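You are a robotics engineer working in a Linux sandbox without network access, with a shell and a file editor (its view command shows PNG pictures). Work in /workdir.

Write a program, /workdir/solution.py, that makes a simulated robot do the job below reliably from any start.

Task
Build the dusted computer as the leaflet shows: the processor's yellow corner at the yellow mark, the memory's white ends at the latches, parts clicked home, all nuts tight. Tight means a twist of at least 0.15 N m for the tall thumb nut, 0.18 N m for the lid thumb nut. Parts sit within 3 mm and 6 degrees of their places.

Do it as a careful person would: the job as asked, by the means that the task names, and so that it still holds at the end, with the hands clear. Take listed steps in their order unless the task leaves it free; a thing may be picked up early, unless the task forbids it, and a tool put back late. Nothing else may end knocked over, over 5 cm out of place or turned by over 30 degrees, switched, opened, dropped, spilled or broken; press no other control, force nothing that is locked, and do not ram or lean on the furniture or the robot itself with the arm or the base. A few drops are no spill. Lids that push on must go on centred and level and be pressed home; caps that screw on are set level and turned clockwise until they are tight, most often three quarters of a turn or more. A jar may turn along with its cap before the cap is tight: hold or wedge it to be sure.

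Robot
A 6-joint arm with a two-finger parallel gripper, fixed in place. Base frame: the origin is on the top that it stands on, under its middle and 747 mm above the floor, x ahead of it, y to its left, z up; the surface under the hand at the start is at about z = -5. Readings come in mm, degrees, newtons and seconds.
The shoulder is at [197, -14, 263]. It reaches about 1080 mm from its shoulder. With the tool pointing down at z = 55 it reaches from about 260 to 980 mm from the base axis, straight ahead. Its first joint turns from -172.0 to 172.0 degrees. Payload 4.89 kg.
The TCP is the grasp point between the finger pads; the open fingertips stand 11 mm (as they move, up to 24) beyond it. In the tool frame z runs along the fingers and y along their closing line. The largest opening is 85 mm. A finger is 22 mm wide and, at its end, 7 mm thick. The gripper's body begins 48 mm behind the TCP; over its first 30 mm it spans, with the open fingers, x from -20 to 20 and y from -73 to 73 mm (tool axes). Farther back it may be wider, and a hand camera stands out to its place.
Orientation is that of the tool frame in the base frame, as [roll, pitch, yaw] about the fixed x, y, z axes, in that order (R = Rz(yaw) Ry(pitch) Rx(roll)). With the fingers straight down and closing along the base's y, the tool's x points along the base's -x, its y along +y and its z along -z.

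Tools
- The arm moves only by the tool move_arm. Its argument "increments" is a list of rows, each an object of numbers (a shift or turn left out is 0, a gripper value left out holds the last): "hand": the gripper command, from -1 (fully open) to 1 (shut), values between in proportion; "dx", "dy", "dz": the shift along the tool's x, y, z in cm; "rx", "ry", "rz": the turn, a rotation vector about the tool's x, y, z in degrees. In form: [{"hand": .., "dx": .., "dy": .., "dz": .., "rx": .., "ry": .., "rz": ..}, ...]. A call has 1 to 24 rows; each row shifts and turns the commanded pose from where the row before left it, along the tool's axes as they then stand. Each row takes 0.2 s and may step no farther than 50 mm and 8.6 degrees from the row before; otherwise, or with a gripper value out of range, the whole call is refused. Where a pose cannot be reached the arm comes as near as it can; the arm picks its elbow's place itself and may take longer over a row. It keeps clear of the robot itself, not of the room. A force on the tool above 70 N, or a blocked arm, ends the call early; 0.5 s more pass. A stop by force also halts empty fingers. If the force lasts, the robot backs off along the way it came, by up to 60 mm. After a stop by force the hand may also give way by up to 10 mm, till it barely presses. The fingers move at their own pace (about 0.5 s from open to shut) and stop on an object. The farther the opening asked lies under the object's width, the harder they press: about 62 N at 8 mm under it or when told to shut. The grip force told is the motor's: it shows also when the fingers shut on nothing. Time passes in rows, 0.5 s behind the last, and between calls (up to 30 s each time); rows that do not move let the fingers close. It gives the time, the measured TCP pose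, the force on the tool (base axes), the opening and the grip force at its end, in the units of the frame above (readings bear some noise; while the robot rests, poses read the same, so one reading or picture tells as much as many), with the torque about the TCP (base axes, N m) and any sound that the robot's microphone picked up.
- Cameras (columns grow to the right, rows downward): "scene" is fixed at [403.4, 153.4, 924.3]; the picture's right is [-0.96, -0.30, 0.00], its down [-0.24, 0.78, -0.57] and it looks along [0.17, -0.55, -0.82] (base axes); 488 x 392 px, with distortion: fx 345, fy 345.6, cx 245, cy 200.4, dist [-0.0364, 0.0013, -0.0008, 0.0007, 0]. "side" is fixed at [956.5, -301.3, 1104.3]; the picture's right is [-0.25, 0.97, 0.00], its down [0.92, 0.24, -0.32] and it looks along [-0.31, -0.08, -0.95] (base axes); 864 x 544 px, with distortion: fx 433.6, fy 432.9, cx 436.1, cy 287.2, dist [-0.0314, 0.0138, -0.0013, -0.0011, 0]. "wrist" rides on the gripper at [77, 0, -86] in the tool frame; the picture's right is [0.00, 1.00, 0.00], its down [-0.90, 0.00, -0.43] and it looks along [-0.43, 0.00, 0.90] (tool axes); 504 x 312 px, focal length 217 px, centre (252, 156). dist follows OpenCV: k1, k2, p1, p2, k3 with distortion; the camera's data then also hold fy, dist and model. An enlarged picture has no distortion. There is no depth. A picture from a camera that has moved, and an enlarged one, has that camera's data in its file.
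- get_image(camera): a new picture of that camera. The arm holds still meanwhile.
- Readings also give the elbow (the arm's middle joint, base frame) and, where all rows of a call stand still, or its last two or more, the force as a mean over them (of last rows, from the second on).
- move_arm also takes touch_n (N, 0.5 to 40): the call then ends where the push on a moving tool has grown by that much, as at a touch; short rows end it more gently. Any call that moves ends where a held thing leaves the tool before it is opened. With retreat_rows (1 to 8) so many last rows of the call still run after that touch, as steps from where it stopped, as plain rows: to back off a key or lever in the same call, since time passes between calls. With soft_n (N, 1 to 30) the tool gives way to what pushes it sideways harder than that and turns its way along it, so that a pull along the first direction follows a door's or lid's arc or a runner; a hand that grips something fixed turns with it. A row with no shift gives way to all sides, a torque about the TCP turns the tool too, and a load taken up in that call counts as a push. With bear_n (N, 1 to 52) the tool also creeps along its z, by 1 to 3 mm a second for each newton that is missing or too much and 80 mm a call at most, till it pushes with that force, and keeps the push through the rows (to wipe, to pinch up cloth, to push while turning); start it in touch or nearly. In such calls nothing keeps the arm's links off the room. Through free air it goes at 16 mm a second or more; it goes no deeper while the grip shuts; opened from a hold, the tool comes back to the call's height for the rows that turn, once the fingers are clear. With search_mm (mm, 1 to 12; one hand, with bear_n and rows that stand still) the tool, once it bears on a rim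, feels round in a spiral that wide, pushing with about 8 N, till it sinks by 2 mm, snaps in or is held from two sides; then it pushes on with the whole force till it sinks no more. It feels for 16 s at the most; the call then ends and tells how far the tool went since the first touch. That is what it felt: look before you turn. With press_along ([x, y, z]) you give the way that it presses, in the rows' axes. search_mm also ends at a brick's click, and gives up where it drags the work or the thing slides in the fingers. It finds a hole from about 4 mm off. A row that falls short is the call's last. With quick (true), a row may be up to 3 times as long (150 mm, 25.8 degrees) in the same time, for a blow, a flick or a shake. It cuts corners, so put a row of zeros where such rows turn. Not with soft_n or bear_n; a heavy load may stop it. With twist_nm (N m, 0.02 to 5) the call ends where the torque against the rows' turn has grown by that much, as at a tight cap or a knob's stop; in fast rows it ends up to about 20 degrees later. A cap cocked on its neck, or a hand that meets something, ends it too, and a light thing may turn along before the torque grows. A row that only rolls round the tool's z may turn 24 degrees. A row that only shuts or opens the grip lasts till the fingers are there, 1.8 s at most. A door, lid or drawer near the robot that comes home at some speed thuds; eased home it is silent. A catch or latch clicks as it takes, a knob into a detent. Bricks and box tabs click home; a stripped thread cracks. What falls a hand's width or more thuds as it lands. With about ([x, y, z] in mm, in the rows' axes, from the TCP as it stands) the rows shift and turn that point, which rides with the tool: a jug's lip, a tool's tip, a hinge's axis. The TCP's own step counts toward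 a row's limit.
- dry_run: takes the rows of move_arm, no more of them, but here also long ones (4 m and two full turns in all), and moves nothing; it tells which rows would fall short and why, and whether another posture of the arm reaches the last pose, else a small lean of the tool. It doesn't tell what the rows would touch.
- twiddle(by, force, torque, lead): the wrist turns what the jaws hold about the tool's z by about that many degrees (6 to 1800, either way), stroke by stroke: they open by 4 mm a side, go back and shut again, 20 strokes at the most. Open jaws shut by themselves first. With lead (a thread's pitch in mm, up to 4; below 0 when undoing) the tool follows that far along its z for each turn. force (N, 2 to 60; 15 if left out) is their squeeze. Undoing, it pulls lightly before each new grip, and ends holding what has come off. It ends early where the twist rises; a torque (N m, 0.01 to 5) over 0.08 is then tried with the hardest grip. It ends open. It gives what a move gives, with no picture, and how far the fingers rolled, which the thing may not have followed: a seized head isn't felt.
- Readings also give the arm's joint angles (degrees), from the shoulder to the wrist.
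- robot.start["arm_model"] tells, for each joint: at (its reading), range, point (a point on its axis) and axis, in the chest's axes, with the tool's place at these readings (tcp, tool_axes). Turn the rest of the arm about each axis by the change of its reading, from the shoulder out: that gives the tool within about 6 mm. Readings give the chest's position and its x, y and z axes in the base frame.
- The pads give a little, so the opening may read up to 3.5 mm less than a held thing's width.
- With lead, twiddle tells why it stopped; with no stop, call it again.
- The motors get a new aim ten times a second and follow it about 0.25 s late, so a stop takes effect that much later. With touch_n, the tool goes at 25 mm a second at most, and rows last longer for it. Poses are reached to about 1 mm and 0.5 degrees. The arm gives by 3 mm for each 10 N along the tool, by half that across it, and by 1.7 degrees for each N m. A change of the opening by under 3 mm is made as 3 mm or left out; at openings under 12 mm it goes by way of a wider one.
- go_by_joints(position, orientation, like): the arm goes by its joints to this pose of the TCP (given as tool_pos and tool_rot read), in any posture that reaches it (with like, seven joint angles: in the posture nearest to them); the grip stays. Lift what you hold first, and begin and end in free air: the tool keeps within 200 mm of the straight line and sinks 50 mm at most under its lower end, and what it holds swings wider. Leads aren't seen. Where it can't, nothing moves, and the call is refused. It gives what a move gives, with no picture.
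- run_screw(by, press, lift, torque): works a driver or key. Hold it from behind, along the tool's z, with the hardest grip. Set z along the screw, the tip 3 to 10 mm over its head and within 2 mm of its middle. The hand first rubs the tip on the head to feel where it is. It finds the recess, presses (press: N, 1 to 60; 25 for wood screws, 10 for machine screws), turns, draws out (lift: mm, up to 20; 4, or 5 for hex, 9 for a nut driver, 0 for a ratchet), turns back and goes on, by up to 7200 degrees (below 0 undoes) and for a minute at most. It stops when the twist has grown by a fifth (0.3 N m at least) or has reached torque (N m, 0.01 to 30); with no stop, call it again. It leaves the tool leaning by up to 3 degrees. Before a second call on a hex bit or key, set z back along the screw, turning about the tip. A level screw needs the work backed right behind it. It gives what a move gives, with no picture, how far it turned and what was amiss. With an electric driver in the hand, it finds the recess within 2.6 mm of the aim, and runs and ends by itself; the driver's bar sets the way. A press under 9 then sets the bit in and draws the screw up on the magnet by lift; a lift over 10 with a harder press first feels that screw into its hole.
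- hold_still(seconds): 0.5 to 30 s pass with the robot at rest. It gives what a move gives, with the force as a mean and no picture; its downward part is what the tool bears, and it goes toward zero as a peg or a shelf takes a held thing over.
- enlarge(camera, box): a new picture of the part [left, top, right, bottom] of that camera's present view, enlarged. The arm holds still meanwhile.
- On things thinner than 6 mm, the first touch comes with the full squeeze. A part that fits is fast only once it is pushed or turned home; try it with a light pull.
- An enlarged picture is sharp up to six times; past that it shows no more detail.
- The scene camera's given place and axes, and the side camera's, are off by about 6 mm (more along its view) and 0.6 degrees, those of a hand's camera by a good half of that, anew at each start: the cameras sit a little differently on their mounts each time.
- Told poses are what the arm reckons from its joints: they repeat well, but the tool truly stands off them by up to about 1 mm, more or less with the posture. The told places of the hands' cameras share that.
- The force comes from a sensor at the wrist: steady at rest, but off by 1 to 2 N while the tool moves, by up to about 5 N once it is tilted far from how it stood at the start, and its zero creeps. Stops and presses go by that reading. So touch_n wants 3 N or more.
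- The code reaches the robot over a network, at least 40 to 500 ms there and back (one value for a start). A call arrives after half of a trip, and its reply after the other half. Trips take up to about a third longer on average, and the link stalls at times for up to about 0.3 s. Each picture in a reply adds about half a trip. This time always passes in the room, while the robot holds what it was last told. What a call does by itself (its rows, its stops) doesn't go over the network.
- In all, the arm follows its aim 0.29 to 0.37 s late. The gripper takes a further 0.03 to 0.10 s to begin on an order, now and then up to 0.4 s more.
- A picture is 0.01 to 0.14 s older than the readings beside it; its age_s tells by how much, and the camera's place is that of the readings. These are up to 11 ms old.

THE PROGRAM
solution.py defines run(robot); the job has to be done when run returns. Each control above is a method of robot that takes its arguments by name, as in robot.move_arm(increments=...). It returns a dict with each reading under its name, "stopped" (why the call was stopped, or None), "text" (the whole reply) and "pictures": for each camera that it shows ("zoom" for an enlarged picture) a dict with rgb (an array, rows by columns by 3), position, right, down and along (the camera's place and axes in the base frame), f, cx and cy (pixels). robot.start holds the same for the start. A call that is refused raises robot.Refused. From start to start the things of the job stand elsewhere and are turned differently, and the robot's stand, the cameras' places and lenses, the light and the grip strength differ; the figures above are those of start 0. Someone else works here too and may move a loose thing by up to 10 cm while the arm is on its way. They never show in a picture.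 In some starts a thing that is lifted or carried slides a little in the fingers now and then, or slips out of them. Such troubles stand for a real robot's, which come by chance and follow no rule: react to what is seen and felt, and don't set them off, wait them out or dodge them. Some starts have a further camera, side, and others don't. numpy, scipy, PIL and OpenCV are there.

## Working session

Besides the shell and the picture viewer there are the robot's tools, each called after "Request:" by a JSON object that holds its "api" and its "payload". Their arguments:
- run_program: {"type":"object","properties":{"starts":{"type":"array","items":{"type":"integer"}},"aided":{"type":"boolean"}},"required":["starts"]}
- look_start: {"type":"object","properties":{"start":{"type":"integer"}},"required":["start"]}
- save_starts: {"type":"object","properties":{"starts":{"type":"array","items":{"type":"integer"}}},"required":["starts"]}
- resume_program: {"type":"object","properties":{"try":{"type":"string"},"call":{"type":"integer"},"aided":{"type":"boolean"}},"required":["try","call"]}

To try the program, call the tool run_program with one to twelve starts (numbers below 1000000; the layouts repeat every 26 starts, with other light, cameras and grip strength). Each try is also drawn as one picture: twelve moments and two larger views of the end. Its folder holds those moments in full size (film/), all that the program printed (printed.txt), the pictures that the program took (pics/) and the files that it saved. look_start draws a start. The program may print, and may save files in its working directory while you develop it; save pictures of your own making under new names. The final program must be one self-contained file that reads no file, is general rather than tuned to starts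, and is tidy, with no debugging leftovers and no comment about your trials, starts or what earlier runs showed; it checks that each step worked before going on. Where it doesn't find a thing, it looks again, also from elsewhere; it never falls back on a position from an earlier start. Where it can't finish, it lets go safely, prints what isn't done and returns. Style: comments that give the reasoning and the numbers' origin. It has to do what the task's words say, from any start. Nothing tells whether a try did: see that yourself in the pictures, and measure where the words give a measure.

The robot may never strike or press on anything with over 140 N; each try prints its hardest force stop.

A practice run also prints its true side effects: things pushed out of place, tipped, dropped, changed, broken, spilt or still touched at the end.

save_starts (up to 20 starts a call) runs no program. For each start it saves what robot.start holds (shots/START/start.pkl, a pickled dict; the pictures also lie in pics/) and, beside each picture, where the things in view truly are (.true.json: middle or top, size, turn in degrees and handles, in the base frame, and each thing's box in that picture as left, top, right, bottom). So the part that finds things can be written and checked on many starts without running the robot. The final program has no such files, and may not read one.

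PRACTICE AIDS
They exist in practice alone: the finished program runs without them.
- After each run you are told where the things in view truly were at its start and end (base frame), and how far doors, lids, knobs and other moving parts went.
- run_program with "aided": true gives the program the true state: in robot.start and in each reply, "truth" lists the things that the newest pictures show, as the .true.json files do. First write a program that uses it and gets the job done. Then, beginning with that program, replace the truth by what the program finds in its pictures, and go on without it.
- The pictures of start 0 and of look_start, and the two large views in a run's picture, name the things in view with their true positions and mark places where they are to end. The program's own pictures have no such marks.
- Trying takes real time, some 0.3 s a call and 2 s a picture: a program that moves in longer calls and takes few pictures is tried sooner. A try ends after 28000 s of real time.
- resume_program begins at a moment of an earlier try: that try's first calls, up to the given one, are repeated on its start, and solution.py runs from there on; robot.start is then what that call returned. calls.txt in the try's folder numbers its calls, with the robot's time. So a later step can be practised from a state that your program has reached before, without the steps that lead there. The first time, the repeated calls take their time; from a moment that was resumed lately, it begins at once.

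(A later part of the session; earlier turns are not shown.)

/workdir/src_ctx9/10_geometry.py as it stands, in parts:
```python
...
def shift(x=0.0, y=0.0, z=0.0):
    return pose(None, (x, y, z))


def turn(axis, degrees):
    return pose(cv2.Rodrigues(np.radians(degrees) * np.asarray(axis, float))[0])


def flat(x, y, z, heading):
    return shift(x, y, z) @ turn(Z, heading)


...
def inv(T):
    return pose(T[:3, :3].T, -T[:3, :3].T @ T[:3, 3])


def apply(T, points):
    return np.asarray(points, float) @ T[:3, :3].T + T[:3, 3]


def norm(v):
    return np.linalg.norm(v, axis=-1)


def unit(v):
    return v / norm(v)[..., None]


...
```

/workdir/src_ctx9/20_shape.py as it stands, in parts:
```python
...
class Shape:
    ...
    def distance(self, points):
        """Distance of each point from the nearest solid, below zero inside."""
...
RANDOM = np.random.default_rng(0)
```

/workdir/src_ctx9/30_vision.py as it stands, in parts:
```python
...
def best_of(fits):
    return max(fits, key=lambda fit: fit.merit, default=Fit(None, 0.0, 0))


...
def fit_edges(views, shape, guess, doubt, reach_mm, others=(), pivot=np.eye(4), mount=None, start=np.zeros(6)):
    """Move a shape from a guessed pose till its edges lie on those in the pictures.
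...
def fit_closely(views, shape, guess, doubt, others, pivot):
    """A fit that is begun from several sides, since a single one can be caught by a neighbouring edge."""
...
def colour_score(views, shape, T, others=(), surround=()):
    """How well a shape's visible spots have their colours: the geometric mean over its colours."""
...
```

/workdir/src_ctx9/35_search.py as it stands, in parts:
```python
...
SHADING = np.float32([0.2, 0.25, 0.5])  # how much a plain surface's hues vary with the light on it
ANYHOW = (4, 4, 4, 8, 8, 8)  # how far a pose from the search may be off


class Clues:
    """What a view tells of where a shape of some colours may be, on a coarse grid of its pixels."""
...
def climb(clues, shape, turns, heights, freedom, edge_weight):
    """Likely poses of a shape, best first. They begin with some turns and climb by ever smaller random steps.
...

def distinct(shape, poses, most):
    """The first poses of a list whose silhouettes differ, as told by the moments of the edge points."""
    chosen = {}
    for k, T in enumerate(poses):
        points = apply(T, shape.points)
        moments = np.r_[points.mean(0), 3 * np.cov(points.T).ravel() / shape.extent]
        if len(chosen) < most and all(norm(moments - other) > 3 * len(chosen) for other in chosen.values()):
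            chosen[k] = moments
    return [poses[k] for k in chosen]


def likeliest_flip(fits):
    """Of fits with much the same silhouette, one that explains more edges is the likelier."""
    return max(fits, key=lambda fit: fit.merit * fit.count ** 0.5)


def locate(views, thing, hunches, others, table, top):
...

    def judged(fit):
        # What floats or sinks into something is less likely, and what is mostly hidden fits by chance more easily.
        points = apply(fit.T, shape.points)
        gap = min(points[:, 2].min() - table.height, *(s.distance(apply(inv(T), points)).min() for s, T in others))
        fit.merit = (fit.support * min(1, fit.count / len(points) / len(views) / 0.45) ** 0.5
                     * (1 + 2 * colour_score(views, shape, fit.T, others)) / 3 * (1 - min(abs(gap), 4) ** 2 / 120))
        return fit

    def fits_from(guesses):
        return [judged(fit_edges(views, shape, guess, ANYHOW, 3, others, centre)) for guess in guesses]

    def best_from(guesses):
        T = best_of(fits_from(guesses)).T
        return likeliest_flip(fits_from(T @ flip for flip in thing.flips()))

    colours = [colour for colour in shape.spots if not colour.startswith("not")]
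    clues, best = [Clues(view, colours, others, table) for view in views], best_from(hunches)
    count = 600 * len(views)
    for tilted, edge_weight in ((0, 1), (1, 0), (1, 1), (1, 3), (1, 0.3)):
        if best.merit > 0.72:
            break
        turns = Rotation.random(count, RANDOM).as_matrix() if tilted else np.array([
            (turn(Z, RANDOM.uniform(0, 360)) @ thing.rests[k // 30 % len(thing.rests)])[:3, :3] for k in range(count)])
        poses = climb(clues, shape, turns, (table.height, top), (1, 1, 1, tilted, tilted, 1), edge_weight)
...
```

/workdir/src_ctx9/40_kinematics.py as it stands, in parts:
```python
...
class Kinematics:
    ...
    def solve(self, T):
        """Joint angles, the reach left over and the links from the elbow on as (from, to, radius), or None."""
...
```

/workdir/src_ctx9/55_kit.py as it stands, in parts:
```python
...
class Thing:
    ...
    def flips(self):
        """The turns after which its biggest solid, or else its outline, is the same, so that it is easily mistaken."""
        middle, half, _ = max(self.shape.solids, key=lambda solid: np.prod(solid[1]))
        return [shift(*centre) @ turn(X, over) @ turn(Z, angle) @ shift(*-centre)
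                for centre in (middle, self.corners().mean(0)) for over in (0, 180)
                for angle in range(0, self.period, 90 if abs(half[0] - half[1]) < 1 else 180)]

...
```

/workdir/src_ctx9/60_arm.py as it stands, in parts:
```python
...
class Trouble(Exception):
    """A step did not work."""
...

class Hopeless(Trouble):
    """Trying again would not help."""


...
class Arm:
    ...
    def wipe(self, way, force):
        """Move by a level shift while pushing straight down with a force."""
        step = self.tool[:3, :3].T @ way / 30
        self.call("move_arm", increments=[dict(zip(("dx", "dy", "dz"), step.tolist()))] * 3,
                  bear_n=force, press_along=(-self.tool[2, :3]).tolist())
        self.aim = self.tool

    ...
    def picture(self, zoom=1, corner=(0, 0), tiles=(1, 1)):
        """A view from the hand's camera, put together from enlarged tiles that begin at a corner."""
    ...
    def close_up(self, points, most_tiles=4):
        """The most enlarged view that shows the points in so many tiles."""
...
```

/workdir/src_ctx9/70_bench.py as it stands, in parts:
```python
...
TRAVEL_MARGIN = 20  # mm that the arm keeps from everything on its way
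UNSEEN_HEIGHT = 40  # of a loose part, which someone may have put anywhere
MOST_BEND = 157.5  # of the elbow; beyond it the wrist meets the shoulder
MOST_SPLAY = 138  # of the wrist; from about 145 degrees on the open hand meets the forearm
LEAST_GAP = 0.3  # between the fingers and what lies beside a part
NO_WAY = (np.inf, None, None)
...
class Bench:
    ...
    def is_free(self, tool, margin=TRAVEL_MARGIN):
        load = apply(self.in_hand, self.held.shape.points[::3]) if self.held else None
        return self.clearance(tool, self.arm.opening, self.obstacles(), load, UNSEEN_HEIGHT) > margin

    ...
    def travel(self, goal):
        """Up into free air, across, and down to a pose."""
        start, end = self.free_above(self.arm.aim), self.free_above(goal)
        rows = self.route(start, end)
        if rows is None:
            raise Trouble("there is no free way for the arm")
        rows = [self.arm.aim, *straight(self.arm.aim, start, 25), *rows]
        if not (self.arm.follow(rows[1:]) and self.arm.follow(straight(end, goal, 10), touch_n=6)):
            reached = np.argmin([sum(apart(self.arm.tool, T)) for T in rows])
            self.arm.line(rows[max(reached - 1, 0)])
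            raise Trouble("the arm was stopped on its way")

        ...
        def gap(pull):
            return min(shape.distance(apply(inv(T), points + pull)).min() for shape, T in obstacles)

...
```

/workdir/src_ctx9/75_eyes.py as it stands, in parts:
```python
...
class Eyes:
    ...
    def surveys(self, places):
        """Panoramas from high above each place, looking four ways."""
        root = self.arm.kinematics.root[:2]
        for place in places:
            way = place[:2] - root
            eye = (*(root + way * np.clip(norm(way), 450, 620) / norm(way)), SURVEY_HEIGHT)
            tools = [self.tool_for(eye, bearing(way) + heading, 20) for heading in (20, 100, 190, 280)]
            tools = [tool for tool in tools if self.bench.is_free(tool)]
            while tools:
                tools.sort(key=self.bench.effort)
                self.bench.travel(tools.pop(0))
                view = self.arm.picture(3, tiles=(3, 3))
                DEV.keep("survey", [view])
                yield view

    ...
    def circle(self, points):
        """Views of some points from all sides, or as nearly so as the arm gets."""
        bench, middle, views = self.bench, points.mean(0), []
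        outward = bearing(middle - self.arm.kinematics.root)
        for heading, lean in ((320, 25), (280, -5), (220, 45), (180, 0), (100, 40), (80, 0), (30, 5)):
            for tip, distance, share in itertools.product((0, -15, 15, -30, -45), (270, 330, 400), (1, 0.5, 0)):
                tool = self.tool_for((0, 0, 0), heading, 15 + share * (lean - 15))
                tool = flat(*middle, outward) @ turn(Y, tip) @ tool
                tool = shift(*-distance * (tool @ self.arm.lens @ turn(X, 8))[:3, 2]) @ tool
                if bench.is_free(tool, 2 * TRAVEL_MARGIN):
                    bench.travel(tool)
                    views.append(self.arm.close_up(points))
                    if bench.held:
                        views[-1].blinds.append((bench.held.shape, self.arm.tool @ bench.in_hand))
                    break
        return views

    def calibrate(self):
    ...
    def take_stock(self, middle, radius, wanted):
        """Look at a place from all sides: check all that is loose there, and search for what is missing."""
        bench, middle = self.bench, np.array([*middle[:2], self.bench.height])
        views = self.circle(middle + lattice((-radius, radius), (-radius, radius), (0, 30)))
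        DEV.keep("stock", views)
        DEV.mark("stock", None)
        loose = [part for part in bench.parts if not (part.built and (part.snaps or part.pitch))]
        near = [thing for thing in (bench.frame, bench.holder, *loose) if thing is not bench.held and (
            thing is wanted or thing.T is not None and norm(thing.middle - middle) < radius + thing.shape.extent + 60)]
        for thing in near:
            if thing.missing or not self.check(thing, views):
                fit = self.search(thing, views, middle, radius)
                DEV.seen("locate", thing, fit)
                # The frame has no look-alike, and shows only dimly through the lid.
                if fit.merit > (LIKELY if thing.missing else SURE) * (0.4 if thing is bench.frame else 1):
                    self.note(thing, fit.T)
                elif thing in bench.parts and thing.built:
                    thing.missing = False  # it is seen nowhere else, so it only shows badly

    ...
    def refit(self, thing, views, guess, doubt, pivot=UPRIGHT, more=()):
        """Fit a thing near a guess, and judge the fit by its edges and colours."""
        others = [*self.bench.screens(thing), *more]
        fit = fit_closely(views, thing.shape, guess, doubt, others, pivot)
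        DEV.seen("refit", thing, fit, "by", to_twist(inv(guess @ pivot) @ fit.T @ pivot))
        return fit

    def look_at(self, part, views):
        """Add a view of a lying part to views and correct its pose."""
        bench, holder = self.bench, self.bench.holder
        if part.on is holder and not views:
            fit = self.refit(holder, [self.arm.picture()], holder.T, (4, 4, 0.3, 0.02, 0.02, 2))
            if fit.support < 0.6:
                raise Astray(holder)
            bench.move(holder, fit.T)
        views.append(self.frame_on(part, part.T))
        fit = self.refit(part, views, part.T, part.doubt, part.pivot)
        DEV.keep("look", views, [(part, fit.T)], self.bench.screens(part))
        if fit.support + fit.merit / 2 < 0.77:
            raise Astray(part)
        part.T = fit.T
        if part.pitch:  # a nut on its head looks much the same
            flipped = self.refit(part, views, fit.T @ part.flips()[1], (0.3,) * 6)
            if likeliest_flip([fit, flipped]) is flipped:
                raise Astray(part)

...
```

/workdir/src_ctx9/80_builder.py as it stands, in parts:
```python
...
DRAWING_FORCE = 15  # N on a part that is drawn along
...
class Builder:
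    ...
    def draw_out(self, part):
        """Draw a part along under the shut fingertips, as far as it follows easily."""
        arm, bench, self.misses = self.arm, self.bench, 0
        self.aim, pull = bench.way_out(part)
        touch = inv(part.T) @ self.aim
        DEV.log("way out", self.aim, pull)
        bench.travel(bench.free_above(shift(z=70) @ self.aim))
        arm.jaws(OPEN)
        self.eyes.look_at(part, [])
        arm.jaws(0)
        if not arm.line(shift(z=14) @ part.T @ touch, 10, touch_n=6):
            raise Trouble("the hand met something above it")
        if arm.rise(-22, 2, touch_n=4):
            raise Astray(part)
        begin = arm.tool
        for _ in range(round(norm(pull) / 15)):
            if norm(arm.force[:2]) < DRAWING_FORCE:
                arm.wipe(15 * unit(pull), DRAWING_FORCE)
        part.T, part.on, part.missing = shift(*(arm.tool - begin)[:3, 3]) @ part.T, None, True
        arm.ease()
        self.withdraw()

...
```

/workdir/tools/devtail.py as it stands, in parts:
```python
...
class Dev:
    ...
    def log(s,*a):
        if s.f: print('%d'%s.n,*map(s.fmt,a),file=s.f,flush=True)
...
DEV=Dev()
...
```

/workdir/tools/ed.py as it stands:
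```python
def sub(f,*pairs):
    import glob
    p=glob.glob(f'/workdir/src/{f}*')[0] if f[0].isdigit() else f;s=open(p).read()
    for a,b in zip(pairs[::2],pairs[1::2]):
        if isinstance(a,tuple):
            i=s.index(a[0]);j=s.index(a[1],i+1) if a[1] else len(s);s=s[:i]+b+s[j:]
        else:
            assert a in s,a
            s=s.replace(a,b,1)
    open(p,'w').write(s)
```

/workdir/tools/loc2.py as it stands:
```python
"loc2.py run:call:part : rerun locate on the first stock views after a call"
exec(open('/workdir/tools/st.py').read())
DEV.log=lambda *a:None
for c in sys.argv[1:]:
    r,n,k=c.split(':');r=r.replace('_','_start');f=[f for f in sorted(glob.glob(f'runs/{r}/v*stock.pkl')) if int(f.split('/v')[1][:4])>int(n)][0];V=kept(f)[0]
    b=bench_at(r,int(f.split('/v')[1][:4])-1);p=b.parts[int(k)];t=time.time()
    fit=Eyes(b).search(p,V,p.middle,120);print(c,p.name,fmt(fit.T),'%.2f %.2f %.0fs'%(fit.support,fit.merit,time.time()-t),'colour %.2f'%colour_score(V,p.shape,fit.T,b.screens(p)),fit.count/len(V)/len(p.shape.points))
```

```bash
cd /workdir && cat > /tmp/e.py <<'E'
exec(open('/workdir/tools/ed.py').read())
sub('75',"""            flipped = self.refit(part, views, fit.T @ part.flips()[1], (0.3,) * 6)
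            if likeliest_flip([fit, flipped]) is flipped:
""","""            flipped = self.refit(part, views, fit.T @ part.flips()[1], (0.3,) * 6)
            if flipped.support * flipped.count > 1.08 * fit.support * fit.count:
""","# a nut on its head looks much the same","# a nut on its head looks much the same, but shows about a fifth more edges")
sub('80',"""            if norm(arm.force[:2]) < DRAWING_FORCE:
                arm.wipe(15 * unit(pull), DRAWING_FORCE)
""","""            arm.wipe(15 * unit(pull), DRAWING_FORCE)
            if arm.stopped or norm(arm.force[:2]) > DRAWING_FORCE or (begin - arm.tool)[2, 3] > 3:
                break  # it is stuck, or has got away from under the fingers
""")
sub('35',("    def judged(fit):","    def fits_from"),'''    def gap(T):
        points = apply(T, shape.points)
        return min(points[:, 2].min() - table.height, *(s.distance(apply(inv(P), points)).min() for s, P in others))

    def judged(fit):
        # What floats or sinks into something is less likely, and what is mostly hidden fits by chance more easily.
        fit.merit = (fit.support * min(1, fit.count / len(shape.points) / len(views) / 0.45) ** 0.5
                     * (1 + 2 * colour_score(views, shape, fit.T, others)) / 3
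                     * (1 - min(abs(gap(fit.T)), 4) ** 2 / 120))
        return fit

''',("    colours = [colour for colour in shape.spots if not",""),'''    def laid(T):
        return next((shift(z=rise) @ T for rise in range(0, 100, 2) if gap(shift(z=rise) @ T) > -1), T)

    def rounds():
        """Lists of guesses. A climb finds the place more surely than the turn, so each rest is tried there as well."""
        colours = [colour for colour in shape.spots if not colour.startswith("not")]
        clues, count, places = [Clues(view, colours, others, table) for view in views], 600 * len(views), []
        for tilted, edge_weight in ((0, 1), (1, 0), (1, 1), (1, 3), (1, 0.3)):
            turns = Rotation.random(count, RANDOM).as_matrix() if tilted else np.array([
                (turn(Z, RANDOM.uniform(0, 360)) @ thing.rests[k // 30 % len(thing.rests)])[:3, :3]
                for k in range(count)])
            poses = climb(clues, shape, turns, (table.height, top), (1, 1, 1, tilted, tilted, 1), edge_weight)
            yield distinct(shape, poses, 8)
            place = (best.T @ centre)[:2, 3]
            if all(norm(place - other) > shape.extent / 2 for other in places):
                places.append(place)
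                yield distinct(shape, [laid(flat(*place, table.height, heading) @ rest)
                                       for rest in thing.rests for heading in range(0, 360, 30)], 72, 0)

    best = best_from(hunches)
    for guesses in rounds() if best.merit < CONVINCING else ():
        fit = best_from(guesses)
        DEV.log("round", len(guesses), fit.T, fit.support, fit.merit)
        if fit.merit > best.merit:
            best = best_of([fit, judged(fit_closely(views, shape, fit.T, ANYHOW, others, centre))])
        if best.merit > CONVINCING:
            break
    return best
''',"""ANYHOW = (4, 4, 4, 8, 8, 8)  # how far a pose from the search may be off
""","""ANYHOW = (4, 4, 4, 8, 8, 8)  # how far a pose from the search may be off
CONVINCING = 0.72  # the merit at which a search ends
""",("def distinct(","def likeliest_flip"),'''def distinct(shape, poses, most, growth=3):
    """The first poses of a list whose silhouettes differ, as told by the moments of the edge points.

    The difference asked for grows by so many mm with each pose chosen.
    """
    chosen = {}
    for k, T in enumerate(poses):
        points = apply(T, shape.points)
        moments = np.r_[points.mean(0), 3 * np.cov(points.T).ravel() / shape.extent]
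        if len(chosen) < most and all(norm(moments - m) > max(1, growth * len(chosen)) for m in chosen.values()):
            chosen[k] = moments
    return [poses[k] for k in chosen]


''')
E
python3 /tmp/e.py && sed -i 's/^DEV.log=lambda \*a:None/if "-v" not in sys.argv: DEV.log=lambda *a:None/; s/for c in sys.argv\[1:\]:/for c in [a for a in sys.argv[1:] if a[0]!="-"]:/' tools/loc2.py && python3 tools/loc2.py -v 038_130:1400:12 038_130:1440:12 038_130:1520:12 038_130:1560:12
```

```text
     round 7 <574.2 -164.3 15.8|-165.4 -14.0 -136.4> 0.37559645535105657 0.2802859618472738
     round 7 <567.7 -173.3 7.8|-67.6 -89.2 -71.2> 0.8446306169078446 0.7500451990558857
038_130:1400:12 lid nut <567.7 -173.3 7.8|-70.4 -89.1 -68.3> 0.85 0.75 38s colour 0.84 0.7083333333333334
     round 7 <572.3 -166.8 13.9|178.0 20.3 158.3> 0.37373053486797564 0.2820254204810458
     round 7 <581.4 -161.7 7.4|8.8 -85.1 29.9> 0.5605828220858896 0.5224689823504793
     round 8 <573.4 -170.6 -3.3|16.7 -10.0 -170.8> 0.41346153846153844 0.3565800366317351
     round 6 <573.5 -170.7 -3.2|-1.6 -19.5 -104.1> 0.42096069868995634 0.35659651578920465
     round 8 <571.2 -165.3 14.7|-169.4 26.6 169.7> 0.4021519838601211 0.3111644483372859
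     round 8 <574.2 -172.7 -2.7|28.1 -2.4 178.4> 0.44295900178253117 0.3758083457675392
038_130:1440:12 lid nut <582.1 -160.8 7.7|86.8 -89.3 -45.8> 0.71 0.68 51s colour 0.96 0.7050865800865801
     round 6 <572.5 -167.1 12.4|-175.8 17.4 150.0> 0.3822341857335128 0.28391193877813037
     round 7 <572.3 -167.1 13.1|171.7 -16.5 1.0> 0.3531746031746032 0.2676767435844825
     round 8 <570.2 -169.4 12.6|-158.0 23.2 -120.5> 0.3639387890884897 0.2715428648883426
     round 8 <573.7 -172.6 -3.0|-17.1 -21.2 -57.4> 0.41181736794986573 0.35055324997646103
     round 8 <572.0 -166.8 14.0|174.1 23.9 163.7> 0.38213566151779715 0.29660911725380423
     round 4 <571.1 -164.9 15.1|-167.7 -26.6 -56.6> 0.3602693602693603 0.2822146903478849
038_130:1520:12 lid nut <573.3 -173.0 -2.9|-20.3 -21.6 -57.3> 0.42 0.36 62s colour 0.82 0.625
     round 7 <573.4 -166.4 20.6|175.0 3.8 84.4> 0.35286372613561556 0.2537592705877373
     round 7 <567.9 -173.2 7.9|3.7 -89.1 -142.3> 0.8428246013667426 0.7406750521837533
038_130:1560:12 lid nut <567.8 -173.2 7.9|-5.9 -89.2 -132.7> 0.85 0.74 25s colour 0.83 0.7121212121212122
```

```bash
cd /workdir && sed -n 118,301p src/30_vision.py
```

```text
        tangents = normals[:, ::-1] * (-1, 1)
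        across = pixels[:, None] + steps[:, None] * normals[:, None]
        profile = sum(sample(self.tones, across + k * tangents[:, None]) for k in (-3, -1.5, 0, 1.5, 3)) / 5
        slope = norm(profile[:, 2:] - profile[:, :-2])
        left, middle, right = slope[:, :-2], slope[:, 1:-1], slope[:, 2:]
        peaks = (middle >= left) & (middle > right)
        # Nearness counts as well as contrast, or a bold neighbour would win over the true edge.
        merit = peaks * np.sqrt(np.maximum(middle - FAINT_EDGE / 2, 0)) * np.exp(-(steps[2:-2] / reach) ** 2)
        best = np.arange(len(pixels)), merit.argmax(1)
        bend = np.minimum(left[best] - 2 * middle[best] + right[best], -1e-6)
        offset = steps[2:-2][best[1]] + np.clip(0.5 * (left[best] - right[best]) / bend, -0.5, 0.5)
        return offset, middle[best] * (merit[best] > 0)


FAINT_EDGE = 0.035  # contrast in tones over two pixels; the grain reaches about half of it


class Fit:
    """A fitted pose, with the share of its edge points that have an edge close by."""

    def __init__(self, T, support, count):
        self.T, self.support, self.count, self.merit = T, support, count, 0.0


def best_of(fits):
    return max(fits, key=lambda fit: fit.merit, default=Fit(None, 0.0, 0))


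def match_edges(views, shape, T, reach_mm, others):
    matches = []
    for view in views:
        points, pixels, normals = view.outline(shape, T, others)
        if len(points):
            scale = view.scale(apply(T, points.mean(0)))
            reach = max(2.0, reach_mm * scale)
            offset, contrast = view.edges_near(pixels, normals, reach)
            weight = np.clip(contrast / FAINT_EDGE - 0.7, 0, 2) / 2
            matches.append((view, points, normals, pixels + offset[:, None] * normals, weight, reach, scale))
    return matches


def fit_edges(views, shape, guess, doubt, reach_mm, others=(), pivot=np.eye(4), mount=None, start=np.zeros(6)):
    """Move a shape from a guessed pose till its edges lie on those in the pictures.

    doubt gives how far the guess may be off (three shifts, three turns) in the
    frame pivot, which is fixed to the shape; it holds what a picture cannot
    tell. With mount, the camera's mounting error is fitted along with it.
    """
    doubt = np.r_[doubt, MOUNT_DOUBT] if mount else np.asarray(doubt, float)
    x = np.r_[start, to_twist(mount.error)] if mount else start

    def placed(x):
        return guess @ pivot @ from_twist(x[:6]) @ inv(pivot)

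    def misses(x):
        T = placed(x)
        return np.concatenate([
            ((view.project(points, T, view.told @ from_twist(x[6:]) if mount else None) - found) * normals).sum(1)
            for view, points, normals, found, *_ in matches])

    reaches = [reach_mm]
    while reaches[-1] > 0.4:
        reaches.append(0.7 * reaches[-1])
    for reach in reaches + reaches[-1:]:
        matches = match_edges(views, shape, placed(x), reach, others)
        if sum(len(match[1]) for match in matches) < 12:
            return Fit(guess, 0.0, 0)
        weight, width, scale = (np.concatenate([np.broadcast_to(m[k], len(m[1])) for m in matches]) for k in (4, 5, 6))
        miss = misses(x)
        slopes = np.array([(misses(x + step) - miss) / 0.01 for step in 0.01 * np.eye(len(x))]).T
        for _ in range(4):
            # Neighbouring points share their errors, so each counts as a third of the window.
            trust = weight / (1 + (miss / (0.35 * width)) ** 2) ** 2 / (0.35 * width) ** 2
            step = -np.linalg.solve(slopes.T @ (trust[:, None] * slopes) + np.diag(doubt ** -2.0),
                                    slopes.T @ (trust * miss) + x / doubt ** 2)
            x, miss = x + step, miss + slopes @ step
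        if mount:
            mount.error = from_twist(x[6:])
    close = (abs(miss) < np.maximum(1.0, 0.3 * scale)) & (weight > 0.15)
    return Fit(placed(x), close.mean(), len(close))


def fit_closely(views, shape, guess, doubt, others, pivot):
    """A fit that is begun from several sides, since a single one can be caught by a neighbouring edge."""
    def offset(fit):
        return to_twist(inv(guess @ pivot) @ fit.T @ pivot)

    def best(starts, reach):
        fits = [fit_edges(views, shape, guess, doubt, reach, others, pivot, start=start) for start in starts]
        for fit in fits:
            fit.merit = fit.support * colour_score(views, shape, fit.T, others)
        return max(fits, key=lambda fit: fit.support + fit.merit / 4 - 0.02 * norm(offset(fit) / doubt) ** 2)

    # The shifts and turns that move the farthest edges by a millimetre.
    sizes = np.repeat([1, np.degrees(1 / norm(apply(inv(pivot), shape.points)).max())], 3)
    fit = Fit(guess, 0.0, 0)
    for nudge, reach in ((3.5, 2), (2, 1.3), (3.5, 2), (1, 0.8)):
        if nudge == 1 or fit.support < 0.75:
            steps = nudge * np.diag(sizes)[2 * np.array(doubt) > nudge * sizes]
            fit = best(offset(fit) + np.vstack([np.zeros(6), steps, -steps]), reach)
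    return fit


MOUNT_DOUBT = (4, 4, 5, 0.4, 0.4, 0.4)  # a hand camera is off by a good 3 mm and 0.3 degrees


# The ranges of View.hues that each colour covers under changing light.
COLOURS = {
    "blue": ((-1.6, -0.22), (0.38, 1.2), (-1.4, 0.3)),
    "dark": ((-0.18, 0.04), (-0.02, 0.2), (-3.0, -0.5)),
    "gold": ((-0.02, 0.28), (-2.5, -0.6), (-1.0, 0.8)),
    "green": ((-1.3, -0.42), (-0.4, 0.0), (-1.3, 0.0)),
    "grey": ((-0.14, 0.04), (-0.02, 0.16), (-0.9, 1.5)),
    "ink": ((-0.7, 0.4), (-0.4, 0.5), (-3.0, -0.55)),
    "orange": ((0.25, 0.8), (-1.8, -0.33), (-0.7, 0.5)),
    "pale": ((-0.14, 0.04), (-0.05, 0.13), (0.05, 2.0)),
    "paper": ((-0.14, 0.06), (-0.14, 0.14), (-0.3, 2.0)),
    "red": ((0.45, 1.8), (-0.6, 0.3), (-1.3, 0.2)),
}
HUE_BLUR = np.float32([0.1, 0.13, 0.25])
SHADE = np.float32([0, 0, 0.8])  # how much darker a face may be if it does not look up
MAT_RANGE = np.float32([0.09, 0.09, 0.55])


def colour_score(views, shape, T, others=(), surround=()):
    """How well a shape's visible spots have their colours: the geometric mean over its colours."""
    scores = []
    for colour, points in dict(surround, **shape.spots).items():
        shaded = shape.distance(points + 3 * T[2, :3]) < 2
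        seen = np.concatenate([view.likeness(colour, apply(T, points), shaded)[view.faces(points, shape, T, others)]
                               for view in views])
        if len(seen):
            scores.append(seen.mean())
    return np.prod(scores) ** (1 / len(scores)) if scores else 0.0


def colour_search(view, shape, rest, period, middle, radius, most):
    """The poses on a level plane, within a radius of a middle, where the spots match best.

    rest is how the thing lies on the plane, and period the turn after which it looks the same.
    """
    spots = {colour: apply(rest, points) for colour, points in (shape.spots | shape.surround).items()}
    extent = max(norm(points[:, :2]).max() for points in spots.values())
    step = np.clip(extent / 20, 1.5, 4)
    inner, rim = int(radius / step) + 1, int(extent / step) + 2
    corner, side = middle[:2] - (inner + rim) * step, 2 * inner + 1
    lens = np.array([[view.focal, 0, view.centre[0] - 0.5], [0, view.focal, view.centre[1] - 0.5], [0, 0, 1]])
    picture = lru_cache(maxsize=None)(view.likeness)

    @lru_cache(maxsize=None)
    def from_above(colour, height):
        plane = np.array([[step, 0, corner[0]], [0, step, corner[1]], [0, 0, middle[2] + height], [0, 0, 1]])
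        return cv2.warpPerspective(picture(colour), lens @ inv(view.camera)[:3] @ plane, (side + 2 * rim,) * 2,
                                   flags=cv2.INTER_LINEAR | cv2.WARP_INVERSE_MAP)

    best, best_heading = np.zeros((2, side, side), np.float32)
    for heading in np.linspace(0, period, int(np.radians(period) * extent / step / 1.5) + 1, endpoint=False):
        score = 1
        for colour, points in spots.items():
            cells = np.rint(apply(turn(Z, heading), points) / step).astype(int)
            score = score * sum(from_above(colour, k * step)[rim + j:, rim + i:][:side, :side]
                                for i, j, k in cells) / len(cells)
        best_heading[score > best] = heading
        best = np.maximum(best, score)
    found = []
    while len(found) < most and best.max() > 0.3 ** len(spots):
        j, i = np.unravel_index(best.argmax(), best.shape)
        found.append(flat(*(corner + step * (rim + np.array([i, j]))), middle[2], best_heading[j, i]) @ rest)
        cv2.circle(best, (int(i), int(j)), int(extent / step / 4), 0, -1)
    return found


def sightings(view, shape, rest, period, middle, radius, others=(), most=8):
    """Fits of a shape in a view, each with a merit made of its colours and its edges, best first."""
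    fits, reach = [], 3 + np.ptp(shape.points) / 60
    for guess in colour_search(view, shape, rest, period, np.asarray(middle, float), radius, most):
        fit = fit_edges([view], shape, guess, (6, 6, 0.05, 0.02, 0.02, 10), reach, others, inv(rest))
        whole = len(shape.points) - shape.hides(shape.points, apply(inv(fit.T), view.camera[:3, 3])).sum()
        colours = colour_score([view], shape, fit.T, others, shape.surround)
        fit.merit = fit.support * min(1, fit.count / (0.7 * whole)) * colours
        fits.append(fit)
    return sorted(fits, key=lambda fit: -fit.merit)
```

```bash
cd /workdir && cat > /tmp/e.py <<'E'
exec(open('/workdir/tools/ed.py').read())
sub('35',("    def laid(T):","    def rounds"),'''    def laid(place, heading, rest):
        T = flat(*place, table.height, heading) @ rest
        T = next((shift(z=rise) @ T for rise in range(0, 100, 2) if gap(shift(z=rise) @ T) > -1), T)
        return fit_edges(views, shape, T, (8, 8, 1, 0.02, 0.02, 15), 7, others, inv(rest))

''',("                yield distinct(shape, [laid(","\n    best = best_from(hunches)"),'''                fits = [laid(place, heading, rest) for rest in thing.rests for heading in range(0, 360, 30)]
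                yield distinct(shape, [fit.T for fit in sorted(fits, key=lambda fit: -fit.support)], 8)
''',("def distinct(","def likeliest_flip"),'''def distinct(shape, poses, most):
    """The first poses of a list whose silhouettes differ, as told by the moments of the edge points."""
    chosen = {}
    for k, T in enumerate(poses):
        points = apply(T, shape.points)
        moments = np.r_[points.mean(0), 3 * np.cov(points.T).ravel() / shape.extent]
        if len(chosen) < most and all(norm(moments - other) > 3 * len(chosen) for other in chosen.values()):
            chosen[k] = moments
    return [poses[k] for k in chosen]


''')
E
python3 /tmp/e.py && (python3 tools/loc2.py -v 038_130:1400:12 038_130:1440:12 038_130:1620:12 038_130:1700:12 > /tmp/a.txt & python3 tools/loc2.py -v 038_130:1520:12 038_130:1560:12 038_130:1750:12 038_130:1800:12; wait; cat /tmp/a.txt) | cut -c1-130
```

```text
     round 7 <572.3 -167.3 13.5|-162.1 7.7 -114.5> 0.3785234899328859 0.2896605279685017
     round 3 <567.8 -173.3 7.9|-72.8 -89.6 -65.6> 0.8338414634146342 0.751200663911877
038_130:1520:12 lid nut <567.8 -173.3 7.9|-81.0 -89.4 -57.4> 0.84 0.75 57s colour 0.86 0.7104978354978355
     round 7 <572.4 -167.2 13.7|177.3 22.0 173.8> 0.3890374331550802 0.29803490880520717
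     round 3 <567.9 -173.2 7.9|-17.7 -89.1 -120.9> 0.8448669201520913 0.7424689973192083
038_130:1560:12 lid nut <567.8 -173.2 7.9|-26.2 -89.0 -112.4> 0.85 0.74 59s colour 0.83 0.7115800865800866
     round 5 <572.9 -167.8 11.9|171.0 2.3 43.4> 0.36393659180977544 0.26412201589871226
     round 3 <567.7 -173.3 7.9|-40.7 -89.5 -97.9> 0.8688024408848207 0.7749940375675174
038_130:1750:12 lid nut <567.7 -173.3 7.9|-40.7 -89.5 -97.9> 0.87 0.77 42s colour 0.85 0.7094155844155844
     round 6 <575.7 -168.4 -3.7|1.9 -7.7 -84.7> 0.40480274442538594 0.3435397939694694
     round 3 <567.8 -173.4 7.8|-83.6 -89.6 -54.9> 0.8650914634146342 0.7751411975193216
038_130:1800:12 lid nut <567.8 -173.4 7.8|-83.6 -89.6 -54.9> 0.87 0.78 51s colour 0.86 0.7099567099567099
     round 7 <574.2 -164.3 15.8|-165.4 -14.0 -136.4> 0.37559645535105657 0.2802859618472738
     round 3 <567.7 -173.3 7.8|-46.3 -89.6 -92.5> 0.8409436834094368 0.7467720578631174
038_130:1400:12 lid nut <567.7 -173.3 7.8|-57.3 -89.4 -81.5> 0.85 0.75 57s colour 0.84 0.7104978354978355
     round 7 <572.3 -166.8 13.9|178.0 20.3 158.3> 0.37373053486797564 0.2820254204810458
     round 3 <567.7 -173.2 7.8|-28.9 -89.2 -110.0> 0.8461538461538461 0.759761125089003
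038_130:1440:12 lid nut <567.7 -173.3 7.8|-40.9 -89.2 -97.9> 0.85 0.76 45s colour 0.86 0.7104978354978355
     round 8 <572.9 -167.7 11.8|169.0 0.1 31.5> 0.38929279576999337 0.2840200422653906
     round 3 <567.8 -173.3 7.7|-50.8 -89.5 -88.1> 0.8391768292682927 0.7441753477891628
038_130:1620:12 lid nut <567.8 -173.3 7.7|-60.2 -89.4 -78.7> 0.84 0.75 43s colour 0.84 0.7104978354978355
     round 5 <575.2 -168.6 -3.5|-1.6 -8.1 -70.8> 0.3806672369546621 0.3243689880315258
     round 3 <567.8 -173.3 7.7|-26.5 -89.2 -112.3> 0.8338414634146342 0.7413065226808148
038_130:1700:12 lid nut <567.8 -173.3 7.7|-36.7 -89.1 -102.0> 0.84 0.74 54s colour 0.85 0.7094155844155844
```

```bash
cd /workdir && cat > /tmp/e.py <<'E'
exec(open('/workdir/tools/ed.py').read())
sub('35',"return fit_edges(views, shape, T, (8, 8, 1,","return fit_edges(views[:4], shape, T, (8, 8, 1,")
sub('60','''class Hopeless(Trouble):''','''class Blocked(Trouble):
    """The arm did not get to where it was going."""


class Hopeless(Trouble):''')
sub('70','raise Trouble("there is no free way for the arm")','raise Blocked("there is no free way for the arm")',
 'raise Trouble("the arm was stopped on its way")','raise Blocked("the arm was stopped on its way")',
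 "MOST_BEND = 157.5  # of the elbow; beyond it the wrist meets the shoulder\n",
 "MOST_BEND = 157.5  # of the elbow; beyond it the wrist meets the shoulder\nEASY_BEND = 153  # up to which it does not, however the hand is turned\n")
sub('75',"""                if bench.is_free(tool, 2 * TRAVEL_MARGIN):
                    bench.travel(tool)
                    views.append(self.arm.close_up(points))
                    if bench.held:
                        views[-1].blinds.append((bench.held.shape, self.arm.tool @ bench.in_hand))
                    break
        return views
""","""                if bench.is_free(tool, 2 * TRAVEL_MARGIN) and self.arm.kinematics.solve(tool)[0][3] < EASY_BEND:
                    with suppress(Blocked):  # the other views will do
                        bench.travel(tool)
                        views.append(self.arm.close_up(points))
                        if bench.held:
                            views[-1].blinds.append((bench.held.shape, self.arm.tool @ bench.in_hand))
                    break
        return views
""","""                self.bench.travel(tools.pop(0))
                view = self.arm.picture(3, tiles=(3, 3))
""","""                with suppress(Blocked):  # a view from on the way there will do
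                    self.bench.travel(tools.pop(0))
                view = self.arm.picture(3, tiles=(3, 3))
""","""        for thing in near:
            if thing.missing or""","""        for thing in near if views else ():
            if thing.missing or""")
E
python3 /tmp/e.py && grep -n "DEV.keep(\"stock\"\|DEV.keep(\"calib\"" src/75_eyes.py; sed -i 's/        s.k+=1$/        if not views: return/' tools/devtail.py; python3 tools/build.py runs/037_start130/state1116.pkl
```

```text
120:        DEV.keep("calib", views)
212:        DEV.keep("stock", views)
2532 lines
```

Request:
{"api": "resume_program", "payload": {"try": "037_start130", "call": 1116, "aided": true}}

```text
start 130: the program ran to its end; ended at 1993 s after 596 calls; force stops 1, the hardest at 70 N; side effects: none; picture: runs/039_start130/film.png
truly, at the start (base frame, mm): computer frame middle [602.0, -449.0, 47.0], turned 127.0 degrees; processor middle [290.0, -174.0, 22.0], turned 133.0 degrees; heat sink middle [782.0, -345.0, 10.0], turned -52.0 degrees; window lid middle [843.0, -692.0, 9.0], turned 127.0 degrees; tall thumb nut middle [547.0, -182.0, 6.0], turned -175.0 degrees; tall thumb nut middle [598.0, -137.0, 6.0], turned 117.0 degrees; cooling fan middle [913.0, -514.0, 2.0], turned -162.0 degrees; memory stick middle [451.0, -289.0, 15.0], turned 133.0 degrees; memory stick middle [424.0, -259.0, 15.0], turned 133.0 degrees; network card middle [359.0, -190.0, 23.0], turned 43.0 degrees; power module middle [522.0, -114.0, 1.0], turned 109.0 degrees; solid state drive middle [394.0, -227.0, 33.0], turned 133.0 degrees; lid thumb nut middle [500.0, -36.0, 3.0], turned 118.0 degrees; lid thumb nut middle [450.0, -83.0, 3.0], turned -10.0 degrees; leaflet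 middle [374.0, -582.0, 128.0], turned 138.0 degrees; parts holder middle [380.0, -213.0, 8.0], turned 133.0 degrees
truly, at the end (base frame, mm): computer frame middle [601.0, -449.0, 47.0], turned 127.0 degrees; heat sink middle [610.0, -492.0, 36.0], turned -54.0 degrees; window lid middle [601.0, -450.0, 99.0], turned 127.0 degrees; tall thumb nut middle [576.0, -518.0, 42.0], turned 32.0 degrees; tall thumb nut middle [646.0, -465.0, 42.0], turned 136.0 degrees; cooling fan middle [610.0, -492.0, 52.0], turned 127.0 degrees; memory stick middle [581.0, -442.0, 30.0], turned 127.0 degrees; memory stick middle [565.0, -421.0, 30.0], turned 127.0 degrees; network card middle [693.0, -455.0, 38.0], turned 127.0 degrees; power module middle [648.0, -386.0, 31.0], turned -53.0 degrees; solid state drive middle [545.0, -374.0, 42.0], turned 127.0 degrees; lid thumb nut middle [457.0, -407.0, 97.0], turned -22.0 degrees; lid thumb nut middle [579.0, -212.0, 8.0], turned 30.0 degrees; parts holder middle [380.0, -212.0, 8.0], turned 133.0 degrees; leaflet middle [374.0, -582.0, 128.0], turned 138.0 degrees
solution.py:2367: UserWarning: Gimbal lock detected. Setting third angle to zero since it is not possible to uniquely determine all angles.
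  DEV.log("way", _, self.grip.T, self.seat.T)
Trouble with the lid nut: the hand met something above it.
Trouble with the lid nut: the hand met something above it.
Trouble with the lid nut: the hand met something above it.
Trouble with the lid nut: the lid nut was not where it should be.
Trouble with the lid nut: the lid nut was not where it should be.
Trouble with the lid nut: it slipped out of the fingers.
Trouble with the lid nut: the lid nut was not where it should be.
Stopped, because the lid nut could not be built in. Not done: lid nut.
```

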